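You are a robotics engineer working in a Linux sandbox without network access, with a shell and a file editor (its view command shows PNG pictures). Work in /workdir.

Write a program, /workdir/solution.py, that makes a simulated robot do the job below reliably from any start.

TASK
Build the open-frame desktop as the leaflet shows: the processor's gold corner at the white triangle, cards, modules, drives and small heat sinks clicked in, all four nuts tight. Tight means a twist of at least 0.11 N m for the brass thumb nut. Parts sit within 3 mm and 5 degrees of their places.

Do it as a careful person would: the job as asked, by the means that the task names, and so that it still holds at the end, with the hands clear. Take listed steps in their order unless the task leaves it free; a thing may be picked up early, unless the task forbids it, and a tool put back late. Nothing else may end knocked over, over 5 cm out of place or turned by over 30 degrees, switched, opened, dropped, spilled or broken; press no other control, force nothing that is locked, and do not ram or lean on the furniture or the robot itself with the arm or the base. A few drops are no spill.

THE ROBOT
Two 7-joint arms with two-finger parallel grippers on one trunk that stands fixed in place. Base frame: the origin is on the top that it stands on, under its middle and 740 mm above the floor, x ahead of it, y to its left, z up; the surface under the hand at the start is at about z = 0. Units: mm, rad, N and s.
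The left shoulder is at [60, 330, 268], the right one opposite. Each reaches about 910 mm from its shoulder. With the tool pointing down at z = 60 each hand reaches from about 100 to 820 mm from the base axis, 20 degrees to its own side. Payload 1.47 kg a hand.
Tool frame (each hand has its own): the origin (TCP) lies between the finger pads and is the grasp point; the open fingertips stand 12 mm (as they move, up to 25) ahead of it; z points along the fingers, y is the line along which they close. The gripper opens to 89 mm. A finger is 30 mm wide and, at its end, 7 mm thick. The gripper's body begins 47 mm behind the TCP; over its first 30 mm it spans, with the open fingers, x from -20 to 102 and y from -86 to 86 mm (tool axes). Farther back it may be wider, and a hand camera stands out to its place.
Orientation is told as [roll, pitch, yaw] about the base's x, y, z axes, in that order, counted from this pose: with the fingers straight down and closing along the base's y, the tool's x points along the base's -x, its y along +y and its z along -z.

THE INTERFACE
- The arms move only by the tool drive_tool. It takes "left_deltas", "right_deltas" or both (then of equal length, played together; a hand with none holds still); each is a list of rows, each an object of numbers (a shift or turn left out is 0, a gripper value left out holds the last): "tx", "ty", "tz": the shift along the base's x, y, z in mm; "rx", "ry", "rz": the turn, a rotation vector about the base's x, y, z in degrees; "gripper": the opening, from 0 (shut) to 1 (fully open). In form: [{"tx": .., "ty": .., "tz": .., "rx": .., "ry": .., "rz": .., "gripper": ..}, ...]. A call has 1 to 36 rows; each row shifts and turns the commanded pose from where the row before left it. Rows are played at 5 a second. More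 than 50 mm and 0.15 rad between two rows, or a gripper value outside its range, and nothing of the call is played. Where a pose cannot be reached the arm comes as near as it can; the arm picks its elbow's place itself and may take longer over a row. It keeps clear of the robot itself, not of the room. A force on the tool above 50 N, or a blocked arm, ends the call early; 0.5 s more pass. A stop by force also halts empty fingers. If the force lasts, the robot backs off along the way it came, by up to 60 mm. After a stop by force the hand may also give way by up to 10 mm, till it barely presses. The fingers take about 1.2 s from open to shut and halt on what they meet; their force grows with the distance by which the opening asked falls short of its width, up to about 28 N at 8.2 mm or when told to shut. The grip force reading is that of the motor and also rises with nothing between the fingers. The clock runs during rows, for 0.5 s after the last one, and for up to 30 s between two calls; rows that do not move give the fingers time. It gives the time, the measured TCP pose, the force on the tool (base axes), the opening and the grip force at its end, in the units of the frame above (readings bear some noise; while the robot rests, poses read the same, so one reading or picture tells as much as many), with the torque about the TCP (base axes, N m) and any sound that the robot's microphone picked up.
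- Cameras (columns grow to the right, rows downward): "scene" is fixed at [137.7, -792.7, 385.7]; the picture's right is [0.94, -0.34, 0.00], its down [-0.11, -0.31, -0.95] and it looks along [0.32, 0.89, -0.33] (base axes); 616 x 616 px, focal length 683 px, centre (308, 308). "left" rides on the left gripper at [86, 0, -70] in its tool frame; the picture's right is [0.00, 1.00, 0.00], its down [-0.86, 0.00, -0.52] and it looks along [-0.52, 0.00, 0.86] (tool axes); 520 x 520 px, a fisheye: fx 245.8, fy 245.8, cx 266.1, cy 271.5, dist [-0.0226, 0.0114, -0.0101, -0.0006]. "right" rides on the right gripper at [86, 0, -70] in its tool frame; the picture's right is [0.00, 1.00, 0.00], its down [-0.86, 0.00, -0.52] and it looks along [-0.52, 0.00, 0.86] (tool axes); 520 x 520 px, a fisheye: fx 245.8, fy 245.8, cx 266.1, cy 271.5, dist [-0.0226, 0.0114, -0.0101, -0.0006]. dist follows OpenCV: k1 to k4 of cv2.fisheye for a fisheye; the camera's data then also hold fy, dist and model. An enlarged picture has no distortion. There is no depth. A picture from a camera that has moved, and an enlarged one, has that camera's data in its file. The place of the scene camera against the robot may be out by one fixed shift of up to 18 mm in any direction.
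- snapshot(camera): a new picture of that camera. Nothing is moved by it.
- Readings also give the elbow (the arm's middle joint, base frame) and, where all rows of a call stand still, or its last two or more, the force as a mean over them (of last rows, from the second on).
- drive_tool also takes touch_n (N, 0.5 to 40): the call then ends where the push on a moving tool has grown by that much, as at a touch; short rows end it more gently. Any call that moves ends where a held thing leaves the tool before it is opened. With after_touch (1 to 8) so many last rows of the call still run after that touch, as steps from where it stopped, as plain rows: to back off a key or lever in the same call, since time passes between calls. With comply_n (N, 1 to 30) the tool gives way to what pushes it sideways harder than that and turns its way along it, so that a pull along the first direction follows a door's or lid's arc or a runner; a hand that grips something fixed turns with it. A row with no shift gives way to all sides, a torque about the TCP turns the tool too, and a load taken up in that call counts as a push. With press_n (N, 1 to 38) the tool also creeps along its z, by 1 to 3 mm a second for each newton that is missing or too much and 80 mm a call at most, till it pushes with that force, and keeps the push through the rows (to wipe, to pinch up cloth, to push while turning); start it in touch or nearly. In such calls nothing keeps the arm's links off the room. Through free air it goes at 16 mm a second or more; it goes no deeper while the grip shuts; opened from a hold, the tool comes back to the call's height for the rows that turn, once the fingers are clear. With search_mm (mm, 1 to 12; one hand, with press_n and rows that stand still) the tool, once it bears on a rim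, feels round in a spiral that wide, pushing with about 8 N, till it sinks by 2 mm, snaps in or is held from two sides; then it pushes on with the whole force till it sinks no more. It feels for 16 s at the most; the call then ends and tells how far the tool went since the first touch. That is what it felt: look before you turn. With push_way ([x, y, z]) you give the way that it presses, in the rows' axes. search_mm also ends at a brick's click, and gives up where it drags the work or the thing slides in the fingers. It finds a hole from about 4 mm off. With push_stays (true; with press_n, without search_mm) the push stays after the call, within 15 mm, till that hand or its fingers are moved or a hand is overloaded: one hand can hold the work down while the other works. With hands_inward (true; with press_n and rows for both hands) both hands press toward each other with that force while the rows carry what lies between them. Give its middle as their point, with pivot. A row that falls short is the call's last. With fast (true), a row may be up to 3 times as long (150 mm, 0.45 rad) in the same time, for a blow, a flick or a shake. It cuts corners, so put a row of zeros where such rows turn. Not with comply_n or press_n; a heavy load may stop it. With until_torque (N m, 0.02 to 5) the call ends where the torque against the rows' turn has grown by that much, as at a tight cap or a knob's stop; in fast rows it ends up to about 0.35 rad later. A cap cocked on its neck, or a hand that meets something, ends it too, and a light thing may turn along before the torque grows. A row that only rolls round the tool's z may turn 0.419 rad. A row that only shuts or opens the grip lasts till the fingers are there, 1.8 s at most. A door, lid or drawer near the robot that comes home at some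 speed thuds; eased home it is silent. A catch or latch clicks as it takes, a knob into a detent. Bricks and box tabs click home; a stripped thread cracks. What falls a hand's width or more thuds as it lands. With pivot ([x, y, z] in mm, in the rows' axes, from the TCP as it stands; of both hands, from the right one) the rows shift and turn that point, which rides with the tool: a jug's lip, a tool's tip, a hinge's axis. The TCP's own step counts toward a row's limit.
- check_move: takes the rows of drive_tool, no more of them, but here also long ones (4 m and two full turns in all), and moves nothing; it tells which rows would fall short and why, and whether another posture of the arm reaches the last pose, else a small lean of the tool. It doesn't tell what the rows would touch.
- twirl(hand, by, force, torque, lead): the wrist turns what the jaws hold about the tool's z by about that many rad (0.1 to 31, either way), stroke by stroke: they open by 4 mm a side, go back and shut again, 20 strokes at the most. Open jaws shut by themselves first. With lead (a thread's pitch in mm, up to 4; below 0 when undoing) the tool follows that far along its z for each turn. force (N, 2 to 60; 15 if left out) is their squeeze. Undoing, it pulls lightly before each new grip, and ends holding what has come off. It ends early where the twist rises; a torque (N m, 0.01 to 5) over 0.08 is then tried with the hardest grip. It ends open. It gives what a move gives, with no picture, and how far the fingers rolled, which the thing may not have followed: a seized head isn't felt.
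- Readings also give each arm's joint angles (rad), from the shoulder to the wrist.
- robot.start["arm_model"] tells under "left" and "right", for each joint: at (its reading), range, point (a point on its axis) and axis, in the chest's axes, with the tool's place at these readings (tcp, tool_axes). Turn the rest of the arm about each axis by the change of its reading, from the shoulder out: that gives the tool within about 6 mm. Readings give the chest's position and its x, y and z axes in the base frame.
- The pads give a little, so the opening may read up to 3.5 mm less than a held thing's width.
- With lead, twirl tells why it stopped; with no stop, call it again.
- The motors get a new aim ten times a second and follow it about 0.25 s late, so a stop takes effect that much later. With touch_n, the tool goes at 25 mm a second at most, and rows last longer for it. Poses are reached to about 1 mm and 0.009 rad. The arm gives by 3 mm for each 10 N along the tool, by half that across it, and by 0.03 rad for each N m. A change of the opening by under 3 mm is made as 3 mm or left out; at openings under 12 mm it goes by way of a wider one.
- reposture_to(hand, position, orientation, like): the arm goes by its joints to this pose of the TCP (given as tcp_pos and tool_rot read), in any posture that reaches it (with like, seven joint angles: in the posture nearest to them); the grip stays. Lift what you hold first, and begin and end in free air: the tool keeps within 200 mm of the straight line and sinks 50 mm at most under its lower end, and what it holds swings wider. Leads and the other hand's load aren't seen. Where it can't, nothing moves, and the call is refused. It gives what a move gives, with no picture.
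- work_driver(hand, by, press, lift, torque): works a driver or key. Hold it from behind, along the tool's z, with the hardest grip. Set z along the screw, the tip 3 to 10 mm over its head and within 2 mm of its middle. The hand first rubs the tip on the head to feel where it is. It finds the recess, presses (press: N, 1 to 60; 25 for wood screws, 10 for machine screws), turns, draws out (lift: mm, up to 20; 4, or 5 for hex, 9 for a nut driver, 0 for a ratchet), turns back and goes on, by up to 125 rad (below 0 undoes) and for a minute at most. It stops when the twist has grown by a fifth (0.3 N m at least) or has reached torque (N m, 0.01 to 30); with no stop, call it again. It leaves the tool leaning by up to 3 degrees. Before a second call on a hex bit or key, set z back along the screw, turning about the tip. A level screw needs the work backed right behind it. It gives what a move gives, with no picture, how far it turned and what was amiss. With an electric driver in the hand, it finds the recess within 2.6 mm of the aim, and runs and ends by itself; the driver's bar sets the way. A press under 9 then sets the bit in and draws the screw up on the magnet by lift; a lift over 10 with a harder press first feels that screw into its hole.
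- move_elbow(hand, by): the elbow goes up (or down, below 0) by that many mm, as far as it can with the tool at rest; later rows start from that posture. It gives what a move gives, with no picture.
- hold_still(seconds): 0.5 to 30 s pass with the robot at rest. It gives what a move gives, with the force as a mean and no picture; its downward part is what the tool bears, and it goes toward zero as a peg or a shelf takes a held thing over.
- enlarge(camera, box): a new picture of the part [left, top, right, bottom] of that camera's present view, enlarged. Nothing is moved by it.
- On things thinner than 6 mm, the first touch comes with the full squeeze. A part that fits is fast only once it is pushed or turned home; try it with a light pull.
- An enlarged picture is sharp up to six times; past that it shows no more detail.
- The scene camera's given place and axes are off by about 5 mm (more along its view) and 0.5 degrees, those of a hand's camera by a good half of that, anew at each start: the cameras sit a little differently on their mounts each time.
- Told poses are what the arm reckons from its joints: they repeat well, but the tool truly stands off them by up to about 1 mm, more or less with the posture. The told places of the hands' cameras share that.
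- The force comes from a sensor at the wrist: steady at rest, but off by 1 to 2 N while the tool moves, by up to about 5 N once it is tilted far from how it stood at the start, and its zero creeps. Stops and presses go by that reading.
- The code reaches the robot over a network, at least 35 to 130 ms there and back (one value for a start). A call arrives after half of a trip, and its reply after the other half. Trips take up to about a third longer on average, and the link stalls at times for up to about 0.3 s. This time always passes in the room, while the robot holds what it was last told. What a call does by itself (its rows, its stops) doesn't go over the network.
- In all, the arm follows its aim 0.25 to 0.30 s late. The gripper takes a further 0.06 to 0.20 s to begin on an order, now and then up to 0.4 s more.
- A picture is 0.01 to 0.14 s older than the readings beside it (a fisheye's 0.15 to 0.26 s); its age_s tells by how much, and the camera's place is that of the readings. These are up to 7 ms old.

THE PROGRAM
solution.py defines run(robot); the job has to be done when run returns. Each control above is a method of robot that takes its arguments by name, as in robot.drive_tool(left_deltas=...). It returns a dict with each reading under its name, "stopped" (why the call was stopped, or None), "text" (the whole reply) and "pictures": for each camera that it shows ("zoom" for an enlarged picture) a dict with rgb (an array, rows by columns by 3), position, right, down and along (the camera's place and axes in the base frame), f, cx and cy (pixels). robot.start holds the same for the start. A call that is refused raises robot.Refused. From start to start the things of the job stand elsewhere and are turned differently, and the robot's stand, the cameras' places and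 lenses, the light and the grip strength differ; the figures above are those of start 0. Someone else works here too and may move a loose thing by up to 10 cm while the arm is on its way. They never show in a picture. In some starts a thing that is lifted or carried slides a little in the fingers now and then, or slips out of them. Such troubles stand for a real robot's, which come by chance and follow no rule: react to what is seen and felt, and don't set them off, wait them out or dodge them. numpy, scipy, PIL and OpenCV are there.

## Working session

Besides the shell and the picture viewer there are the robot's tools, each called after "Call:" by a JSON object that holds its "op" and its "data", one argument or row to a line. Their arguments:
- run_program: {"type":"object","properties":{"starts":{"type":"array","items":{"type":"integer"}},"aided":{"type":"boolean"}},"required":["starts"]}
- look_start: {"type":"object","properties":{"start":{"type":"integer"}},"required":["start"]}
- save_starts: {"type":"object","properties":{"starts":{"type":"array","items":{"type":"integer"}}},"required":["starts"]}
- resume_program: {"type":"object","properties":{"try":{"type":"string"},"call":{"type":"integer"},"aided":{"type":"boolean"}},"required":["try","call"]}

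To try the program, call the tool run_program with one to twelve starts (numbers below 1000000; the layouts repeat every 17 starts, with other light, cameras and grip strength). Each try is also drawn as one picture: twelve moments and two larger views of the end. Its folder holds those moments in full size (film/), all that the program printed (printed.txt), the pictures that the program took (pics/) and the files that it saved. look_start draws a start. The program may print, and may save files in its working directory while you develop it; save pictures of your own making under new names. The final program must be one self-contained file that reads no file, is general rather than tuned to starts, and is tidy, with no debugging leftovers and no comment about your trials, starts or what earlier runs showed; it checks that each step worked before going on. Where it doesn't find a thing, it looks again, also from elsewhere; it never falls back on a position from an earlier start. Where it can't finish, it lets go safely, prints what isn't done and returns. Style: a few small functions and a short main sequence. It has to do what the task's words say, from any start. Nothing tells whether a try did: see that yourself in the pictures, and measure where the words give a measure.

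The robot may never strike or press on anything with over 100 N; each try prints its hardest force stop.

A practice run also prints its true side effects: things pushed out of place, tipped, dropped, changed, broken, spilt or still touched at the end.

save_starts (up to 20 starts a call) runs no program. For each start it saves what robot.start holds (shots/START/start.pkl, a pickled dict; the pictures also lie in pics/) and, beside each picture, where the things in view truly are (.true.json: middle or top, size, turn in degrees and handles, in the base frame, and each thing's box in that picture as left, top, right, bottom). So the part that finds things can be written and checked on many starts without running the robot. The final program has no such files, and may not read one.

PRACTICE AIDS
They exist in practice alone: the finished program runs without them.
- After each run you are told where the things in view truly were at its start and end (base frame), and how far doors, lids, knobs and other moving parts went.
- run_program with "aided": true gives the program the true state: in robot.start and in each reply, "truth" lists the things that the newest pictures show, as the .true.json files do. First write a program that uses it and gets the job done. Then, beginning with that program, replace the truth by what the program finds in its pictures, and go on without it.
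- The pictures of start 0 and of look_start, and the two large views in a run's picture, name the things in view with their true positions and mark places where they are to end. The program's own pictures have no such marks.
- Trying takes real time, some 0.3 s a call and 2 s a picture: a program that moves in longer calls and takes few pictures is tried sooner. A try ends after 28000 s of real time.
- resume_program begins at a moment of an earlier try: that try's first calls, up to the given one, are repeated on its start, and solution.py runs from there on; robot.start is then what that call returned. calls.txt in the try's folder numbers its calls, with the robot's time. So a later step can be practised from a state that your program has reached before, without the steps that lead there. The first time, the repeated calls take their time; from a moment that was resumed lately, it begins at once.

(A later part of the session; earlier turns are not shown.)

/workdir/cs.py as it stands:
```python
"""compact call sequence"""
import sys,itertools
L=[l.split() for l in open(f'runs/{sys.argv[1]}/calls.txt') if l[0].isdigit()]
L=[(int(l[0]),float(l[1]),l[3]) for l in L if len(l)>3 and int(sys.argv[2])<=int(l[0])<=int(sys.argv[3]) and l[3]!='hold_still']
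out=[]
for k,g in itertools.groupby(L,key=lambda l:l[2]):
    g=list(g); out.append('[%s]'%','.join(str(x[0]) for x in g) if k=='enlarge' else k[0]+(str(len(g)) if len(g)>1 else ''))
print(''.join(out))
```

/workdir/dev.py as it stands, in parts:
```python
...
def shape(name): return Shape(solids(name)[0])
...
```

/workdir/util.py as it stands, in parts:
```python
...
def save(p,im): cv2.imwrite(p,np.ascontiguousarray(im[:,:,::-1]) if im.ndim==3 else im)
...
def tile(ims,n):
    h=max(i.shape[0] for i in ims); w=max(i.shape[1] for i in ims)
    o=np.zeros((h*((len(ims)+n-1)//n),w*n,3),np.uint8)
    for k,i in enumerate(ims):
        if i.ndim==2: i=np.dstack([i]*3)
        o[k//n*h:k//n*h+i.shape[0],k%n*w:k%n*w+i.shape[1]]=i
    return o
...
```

View /workdir/v/a.png

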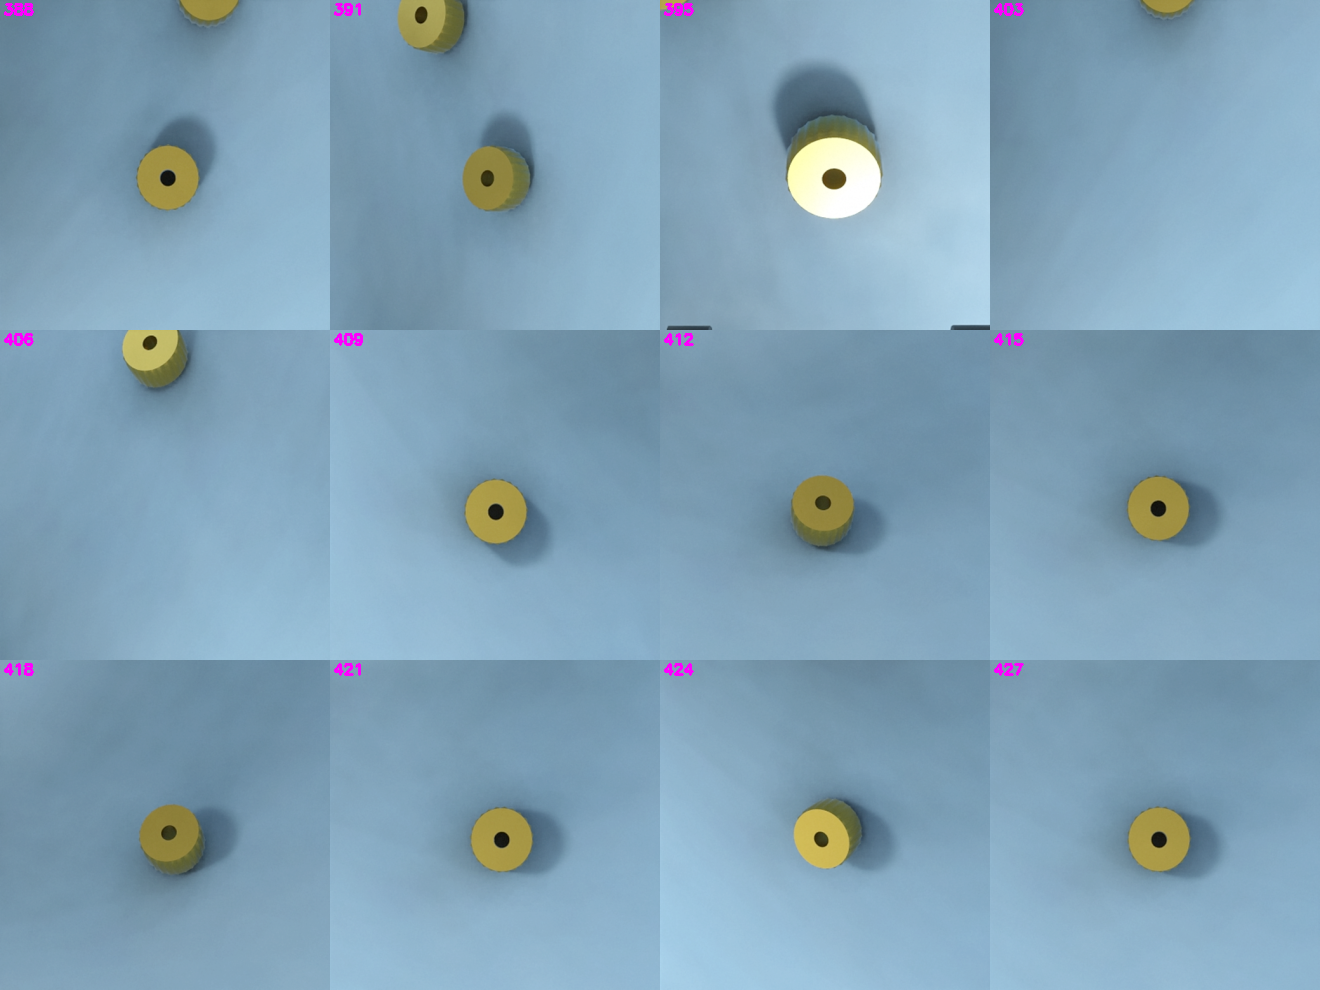

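```bash
cd /workdir; export OMP_NUM_THREADS=1 OPENBLAS_NUM_THREADS=1; sed -n 380,415p runs/031_start96/calls.txt | cut -c1-200; python3 pv.py 031_start96 -l 0 388; python3 - <<'E'
from util import *
ims=[cv2.imread(f'runs/031_start96/film/{n}')[:,:,::-1] for n in ('00_0s.png','06_519s.png','07_718s.png','11_1489s.png')]
print(ims[0].shape)
save('v/a.png',tile([cv2.resize(i,(760,int(760*i.shape[0]/i.shape[1]))) for i in ims],2))
E
```

```text
380 749.0 s drive_tool
381 751.8 s drive_tool
382 760.4 s twirl
383 761.7 s drive_tool
384 763.2 s drive_tool
385 765.7 s reposture_to
386 768.3 s reposture_to
387 769.4 s hold_still
388 769.5 s enlarge
389 771.3 s reposture_to
390 772.4 s hold_still
391 772.5 s enlarge
392 780.6 s drive_tool
393 782.9 s reposture_to
394 784.0 s hold_still
395 784.2 s enlarge
396 785.4 s drive_tool
397 788.5 s drive_tool
398 789.7 s drive_tool
399 791.0 s drive_tool
400 792.4 s drive_tool
401 794.9 s reposture_to
402 796.0 s hold_still
403 796.1 s enlarge
404 798.1 s reposture_to
405 799.2 s hold_still
406 799.4 s enlarge
407 803.8 s reposture_to
408 804.9 s hold_still
409 805.0 s enlarge
410 806.6 s reposture_to
411 807.8 s hold_still
412 807.9 s enlarge
413 811.9 s reposture_to
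414 813.0 s hold_still
415 813.2 s enlarge
4:371,255 7:314,309 10:225,236 13:305,160 19:261,300 22:228,217 25:286,162 28:377,242 33:149,425 36:294,426 39:462,436 43:154,198 46:423,323 49:571,396 52:234,91 55:422,115 58:515,200 62:37,-163 65:224,-77 68:477,-18 71:144,-462 74:231,-384 77:410,-358 80:296,-366 83:290,-384 87:194,444 90:150,464 94:394,-131 97:376,-130 103:464,-116 113:468,-116 119:337,195 121:337,195 124:358,196 126:358,196 137:325,194 141:115,-205 144:136,-183 151:163,-254 158:150,-260 163:226,191 165:225,191 168:258,193 170:258,193 184:277,-315 187:261,-291 194:311,-270 201:310,-270 207:395,199 209:395,199 212:414,200 214:414,200 229:162,-190 232:171,-213 236:91,-172 243:94,-188 248:332,138 250:332,138 253:328,171 255:328,171 266:328,184 269:308,-158 272:266,-162 277:298,-89 284:300,-87 289:327,173 291:327,173 294:328,193 296:328,193 309:329,173 312:306,-81 315:320,-81 321:297,-26 328:300,-28 332:280,230 334:280,230 337:299,222 339:299,222 349:289,227 388:198,-186
(400, 640, 3)
```

View /workdir/v/a.png

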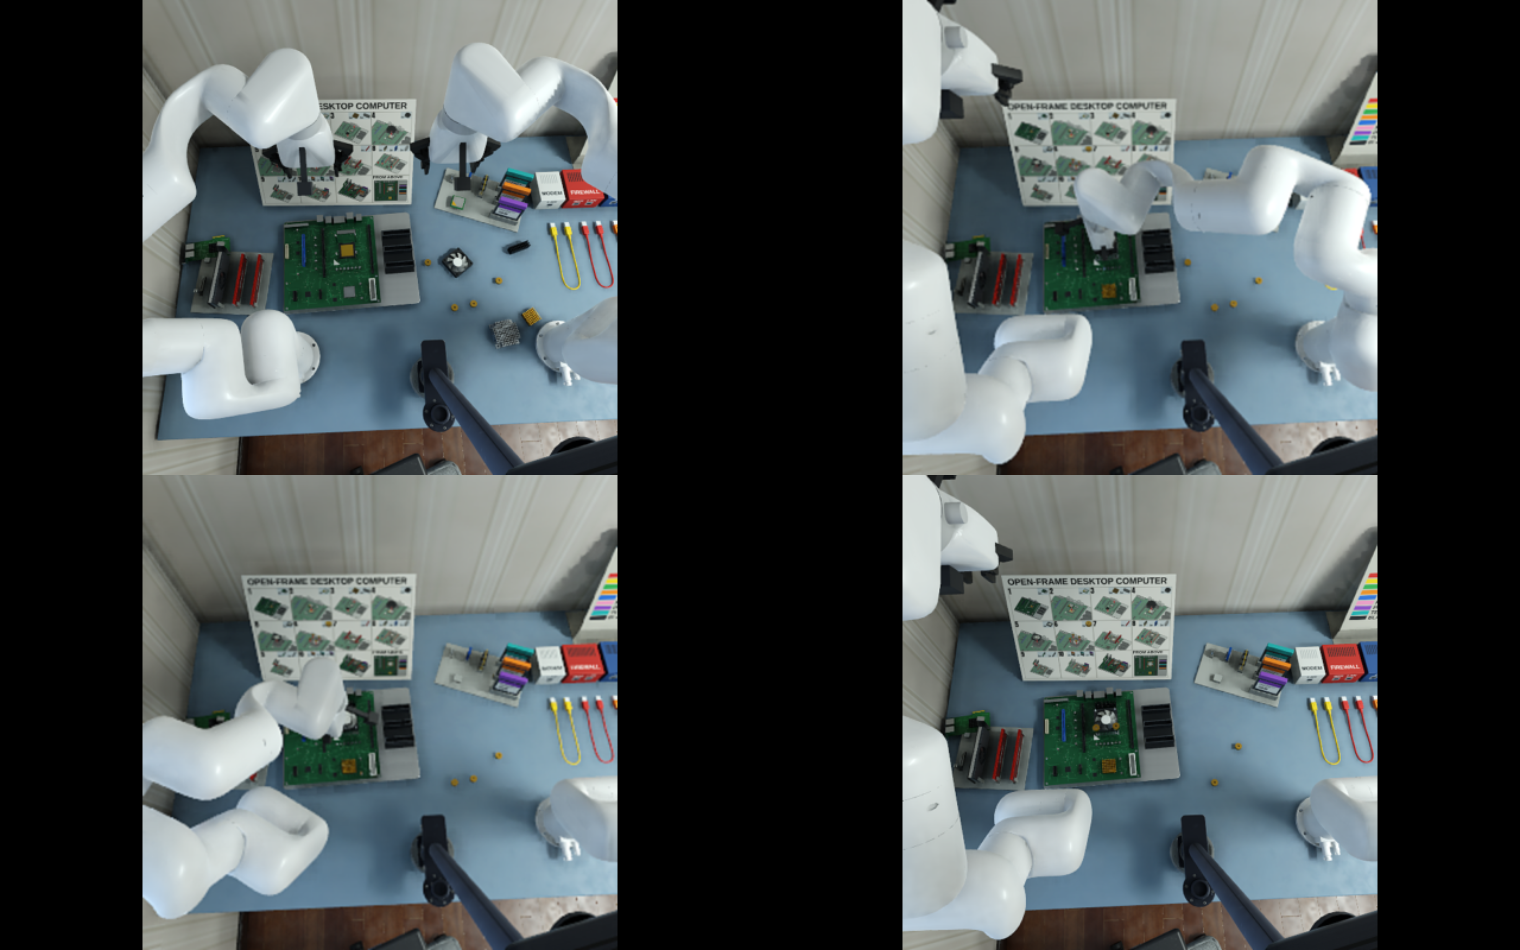

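```bash
cd /workdir; export OMP_NUM_THREADS=1 OPENBLAS_NUM_THREADS=1; tail -1 runs/031_start95/calls.txt; python3 cs.py 031_start95 850 2000; python3 pv.py 031_start95 -l 850 2000
```

```text
1985 3993.8 s reposture_to
[851]d6r[861]d2td2td2td2td2td2td2td2td2td2td2td3r[900]d2td2td2td2td3r[918]d2td2td2td2td3r[936]d2td2td2td2td2td2td3r[960]d2td2td2td2td3r[978]d2td3r[987]d2td3r[996]d2td3r[1005]d2td2td2td3r[1020]d2td3r[1029]d2td3r[1038]d2td3r[1047]d2td2r[1055]r[1058]dr[1062]d5[1069]r3[1074,1076]dr5[1084]r3[1089]r[1092]rdr2[1098]d5[1105]r[1108,1110]d[1113,1115]d9r3[1130]r[1133]dr[1137]d5[1144]r3[1149,1151]d[1154,1156]d13[1174,1176,1178]d[1181,1183]d27r4d3r3[1227]r[1230]r2[1234]r2d[1239]r[1242]r[1245]r[1248]r[1251]r[1254]r[1257]r[1260]r[1263]r2d[1268]r[1271]r[1274]r2[1278]r[1281]r[1284]r[1287]r[1290]r[1293]r2[1297]r[1300]r2[1304]r2[1308]r[1311]r[1314]r[1317]r[1320]r[1323]r[1326]r[1329]r[1332]r2[1336]r[1339]r[1342]r2[1346]r[1349]r[1352]r[1355]r[1358]r[1361]r[1364]r[1367]r[1370]r2[1374]r[1377]r[1380]r[1383]r[1386]r[1389]r[1392]r[1395]r[1398]r2[1402]r[1405]r[1408]r2[1412]r[1415]r[1418]r[1421]r[1424]r3[1429]r2[1433]r[1436]r[1439]r[1442]r[1445]r[1448]r[1451]r[1454]r[1457]r2[1461]r[1464]r[1467]r2[1471]r[1474]r[1477]r[1480]r2[1484]r3[1489]r[1492]r[1495]r[1498]r2[1502]r[1505]r[1508]r[1511]r[1514]r[1517]r[1520]r[1523]r[1526]r2[1530]r[1533]r[1536]r2[1540]r[1543]r[1546]r[1549]r[1552]r[1555]r2[1559]r[1562]r[1565]r[1568]r[1571]r[1574]r[1577]r[1580]r[1583]r2[1587]r[1590]r[1593]r2[1597]r[1600]r[1603]r[1606]r[1609]r[1612]r[1615]r[1618]r[1621]r2[1625]r[1628]r[1631]r[1634]r[1637]r[1640]r[1643]r[1646]r[1649]r2[1653]r[1656]r[1659]r2[1663]r[1666]r[1669]r[1672]r[1675]r[1678]r2[1682]r[1685]r[1688]r[1691]r[1694]r[1697]r[1700]r[1703]r[1706]r2[1710]r[1713]r[1716]r2[1720]r[1723]r[1726]r[1729]r[1732]r[1735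]r[1738]r[1741]r[1744]r2[1748]r[1751]r[1754]r[1757]r[1760]r[1763]r[1766]r[1769]r[1772]r2[1776]r[1779]r[1782]r2[1786]r[1789]r[1792]r[1795]r[1798]r[1801]r2[1805]r[1808]r[1811]r[1814]r[1817]r[1820]r[1823]r[1826]r[1829]r2[1833]r[1836]r[1839]r2[1843]r[1846]r[1849]r[1852]r[1855]r[1858]r[1861]r2[1865]r3[1870]r2[1874]r[1877]r[1880]r[1883]r[1886]r[1889]r[1892]r[1895]r[1898]r2[1902]r[1905]r[1908]r2[1912]r[1915]r[1918]r[1921]r[1924]r[1927]r2[1931]r[1934]r[1937]r[1940]r[1943]r[1946]r[1949]r[1952]r[1955]r2[1959]r[1962]r[1965]r2[1969]r[1972]r[1975]r[1978]r[1981]r[1984]r
851:314,93 861:308,102 900:257,107 918:306,151 936:255,149 960:306,104 978:257,107 987:305,151 996:253,149 1005:307,103 1020:257,105 1029:305,151 1038:254,149 1047:306,104 1055:398,237 1058:343,285 1062:412,306 1069:415,306 1074:357,112 1076:356,112 1084:288,106 1089:278,124 1092:289,142 1098:357,106 1105:358,111 1108:357,121 1110:357,121 1113:359,138 1115:359,138 1130:355,307 1133:337,381 1137:412,349 1144:415,349 1149:232,117 1151:232,117 1154:230,100 1156:230,100 1174:231,119 1176:231,119 1178:231,119 1181:230,100 1183:230,100 1227:283,-295 1230:388,-302 1234:380,-289 1239:232,404 1242:387,344 1245:558,331 1248:115,126 1251:369,144 1254:542,135 1257:100,-51 1260:304,-53 1263:465,-48 1268:194,-222 1271:411,-187 1274:566,-229 1278:165,-452 1281:417,-297 1284:541,-233 1287:405,-344 1290:411,-394 1293:406,-347 1297:336,-292 1300:375,-305 1304:349,-282 1308:232,402 1311:387,343 1314:558,332 1317:113,128 1320:368,146 1323:541,137 1326:100,-51 1329:303,-55 1332:465,-48 1336:194,-222 1339:412,-187 1342:566,-229 1346:166,-451 1349:417,-299 1352:541,-233 1355:371,-331 1358:397,-342 1361:312,-297 1364:331,-293 1367:303,-283 1370:388,-301 1374:232,403 1377:387,342 1380:559,332 1383:115,126 1386:369,146 1389:542,135 1392:100,-53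 1395:302,-53 1398:465,-50 1402:194,-221 1405:412,-187 1408:565,-229 1412:166,-451 1415:416,-299 1418:542,-233 1421:379,-353 1424:382,-391 1429:282,-309 1433:232,402 1436:386,343 1439:557,332 1442:114,127 1445:370,146 1448:541,136 1451:101,-52 1454:304,-54 1457:466,-49 1461:195,-221 1464:412,-186 1467:566,-229 1471:165,-451 1474:417,-300 1477:541,-234 1480:396,-339 1484:370,-420 1489:286,-312 1492:324,-294 1495:313,-280 1498:310,-289 1502:233,403 1505:385,343 1508:558,331 1511:115,126 1514:371,146 1517:543,136 1520:99,-52 1523:304,-54 1526:465,-49 1530:194,-221 1533:413,-187 1536:566,-228 1540:166,-451 1543:417,-297 1546:541,-233 1549:420,-279 1552:389,-278 1555:467,-323 1559:233,402 1562:385,343 1565:558,331 1568:114,126 1571:368,146 1574:541,135 1577:100,-52 1580:303,-54 1583:465,-49 1587:193,-221 1590:413,-187 1593:565,-228 1597:166,-452 1600:418,-301 1603:543,-234 1606:433,-285 1609:344,-283 1612:383,-267 1615:339,-294 1618:327,-289 1621:290,-285 1625:233,403 1628:386,344 1631:558,333 1634:115,127 1637:368,145 1640:541,136 1643:99,-51 1646:305,-54 1649:466,-49 1653:193,-221 1656:412,-186 1659:564,-229 1663:166,-451 1666:417,-299 1669:540,-233 1672:329,-277 1675:237,-310 1678:292,-253 1682:232,402 1685:386,344 1688:558,332 1691:115,126 1694:369,145 1697:541,136 1700:100,-51 1703:304,-54 1706:466,-49 1710:193,-221 1713:410,-187 1716:564,-229 1720:166,-453 1723:417,-299 1726:541,-234 1729:403,-281 1732:403,-274 1735:353,-274 1738:403,-292 1741:367,-265 1744:439,-338 1748:233,402 1751:386,343 1754:558,332 1757:115,125 1760:370,146 1763:541,135 1766:100,-53 1769:304,-54 1772:465,-50 1776:193,-220 1779:412,-187 1782:565,-228 1786:166,-452 1789:418,-300 1792:541,-234 1795:362,-303 1798:277,-285 1801:258,-305 1805:233,402 1808:386,342 1811:558,332 1814:113,126 1817:369,145 1820:541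,136 1823:100,-52 1826:303,-54 1829:465,-50 1833:193,-221 1836:412,-186 1839:566,-228 1843:166,-452 1846:417,-298 1849:543,-234 1852:383,-262 1855:488,-268 1858:370,-258 1861:381,-317 1865:370,-283 1870:391,-343 1874:232,402 1877:384,343 1880:557,331 1883:113,127 1886:368,146 1889:540,136 1892:101,-51 1895:304,-54 1898:464,-49 1902:193,-222 1905:411,-187 1908:564,-229 1912:166,-452 1915:416,-299 1918:541,-234 1921:432,-213 1924:519,-113 1927:255,-136 1931:232,403 1934:384,343 1937:556,331 1940:112,127 1943:368,145 1946:541,135 1949:100,-52 1952:303,-54 1955:466,-50 1959:194,-221 1962:411,-186 1965:566,-229 1969:166,-452 1972:418,-299 1975:542,-234 1978:385,-339 1981:390,-357 1984:359,-432
```

```bash
cd /workdir; export OMP_NUM_THREADS=1 OPENBLAS_NUM_THREADS=1; S=330 python3 pv.py 031_start95 1144,1149,1151,1154,1156,1174,1176,1178,1181,1183,1227,1230,1234,1281,1287,1290,1297,1300,1355,1358 5
```

```text
20
```

View /workdir/v/a.png

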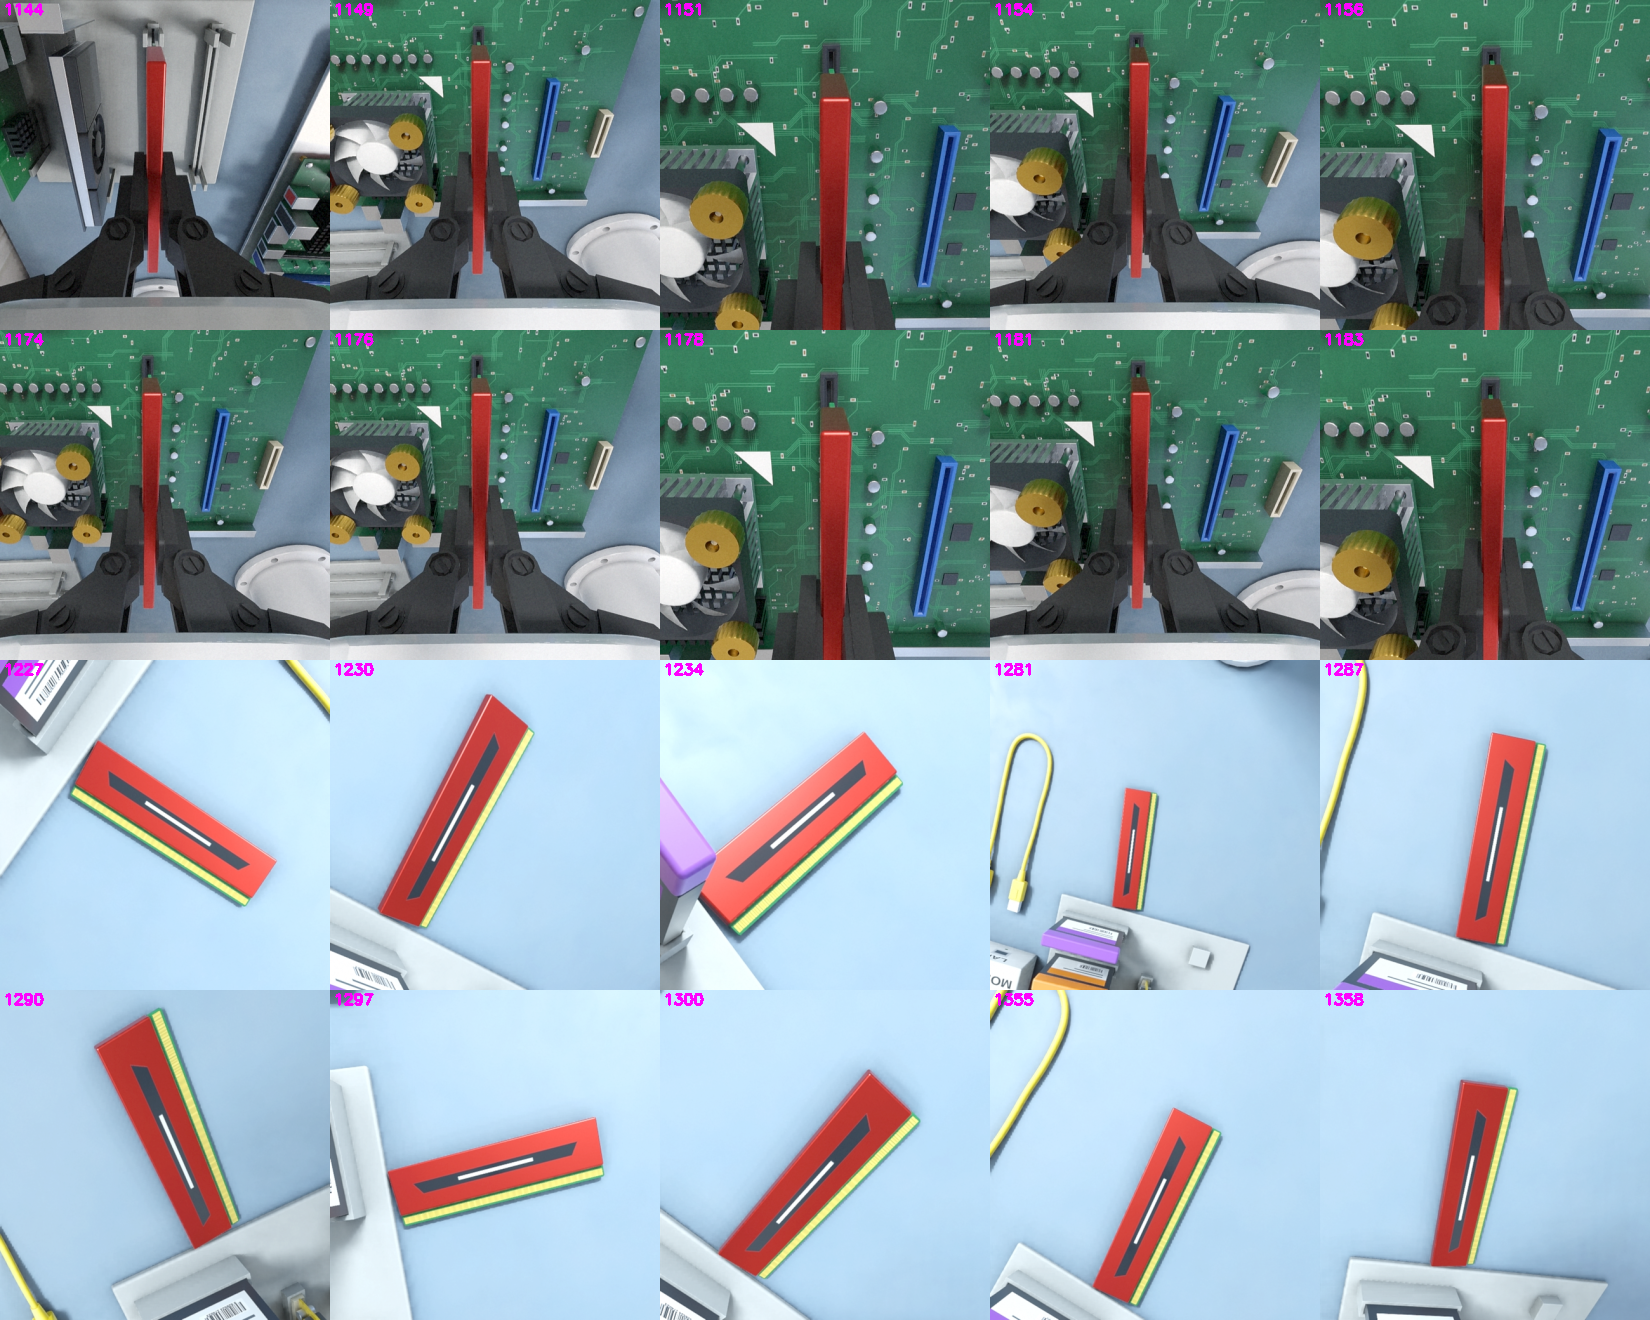

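```bash
cd /workdir; export OMP_NUM_THREADS=1 OPENBLAS_NUM_THREADS=1; for a in "92 1070 1230" "94 1060 1200" "99 1050 1300" "103 960 1040" "98 1000 1400" "97 1000 1400"; do set -- $a; echo $1; python3 cs.py 031_start$1 $2 $3; done; S=330 python3 pv.py 031_start92 1084 1203 5
```

```text
92
[1070]d5[1077]r5[1084,1086]d[1089,1091]d72[1174]r[1177,1179]d[1182,1184]d8r2[1197]d4[1203]d3r3[1211]r[1214]r[1217]dr[1221]d5[1228]r2
94
[1061]d5[1068]r2[1072,1074]d[1077,1079]d27[1113,1115,1117]d[1120,1122]d43r2[1174]d11[1187]d11r
99
d2[1053]r6[1061,1063]d[1066,1068]d37[1112]r[1115,1117]d[1120,1122]d44r[1174]d23[1199]d21r3[1225]r[1228]r[1231]rdr3[1238]d5[1245]r4[1251]dr[1255]d5[1262]r5[1269,1271]d[1274,1276]d13[1292]r[1295,1297]d[1300]
103
[960]d5[967]r3[972,974]d[977,979]d29[1015]r[1018,1020]d[1023,1025]d8r[1037]r[1040]
98
rd3r3[1008]r[1011]r[1014]r2d[1019]r[1022]r[1025]r[1028]r[1031]r[1034]r[1037]r[1040]r[1043]r2d[1048]r[1051]r[1054]r[1057]r[1060]r[1063]r[1066]r[1069]r[1072]r2[1076]r[1079]r[1082]r[1085]r[1088]r[1091]r[1094]r[1097]r[1100]r2[1104]r[1107]r[1110]r[1113]r[1116]r[1119]r2[1123]r[1126]r[1129]r2dr2[1136]d5[1143]r3[1148,1150]d[1153,1155]d18r[1177]r[1180]dr[1184]d5[1191]r2[1195,1197]d[1200,1202]d6r[1212]r[1215]dr[1219]d5r2[1228]d[1231]d6r4[1244]r2[1248]dr3[1254]d5[1261]r6[1269]dr3[1275]d5[1282]r6[1290,1292]d[1295,1297]d17r[1320]d13r[1336]d11r[1350]r[1353]r2[1357]r3d[1363]r[1366]r[1369]r[1372]r[1375]r[1378]r[1381]r[1384]r[1387]r2d[1392]r[1395]r[1398]r
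97
[1001]d17r2[1025]d15r3[1045]r[1048]dr[1052]d5[1059]r4[1065,1067]d[1070,1072]d8r2[1085]r2[1089]dr3[1095]d5[1102]r4[1108,1110]d[1113,1115]d8r[1127]r[1130]rdr2[1136]d5[1143]r2[1147,1149]d[1152,1154]d4r3[1164]r[1167]rdr3[1174]d5r3[1184]d[1187]d6r2[1198]r[1201]dr[1205]d5[1212]r4[1218]dr[1222]d5[1229]r5[1236,1238]d[1241,1243]d30[1280]r[1283,1285]d[1288,1290]d14r8d3r[1321]r[1324]r3[1329]rdr2[1335]d5[1342]r6[1350]dr[1354]d5[1361]r5[1368]dr2[1373]d5[1380]r3[1385]dr[1389]d5[1396]r4
11
```

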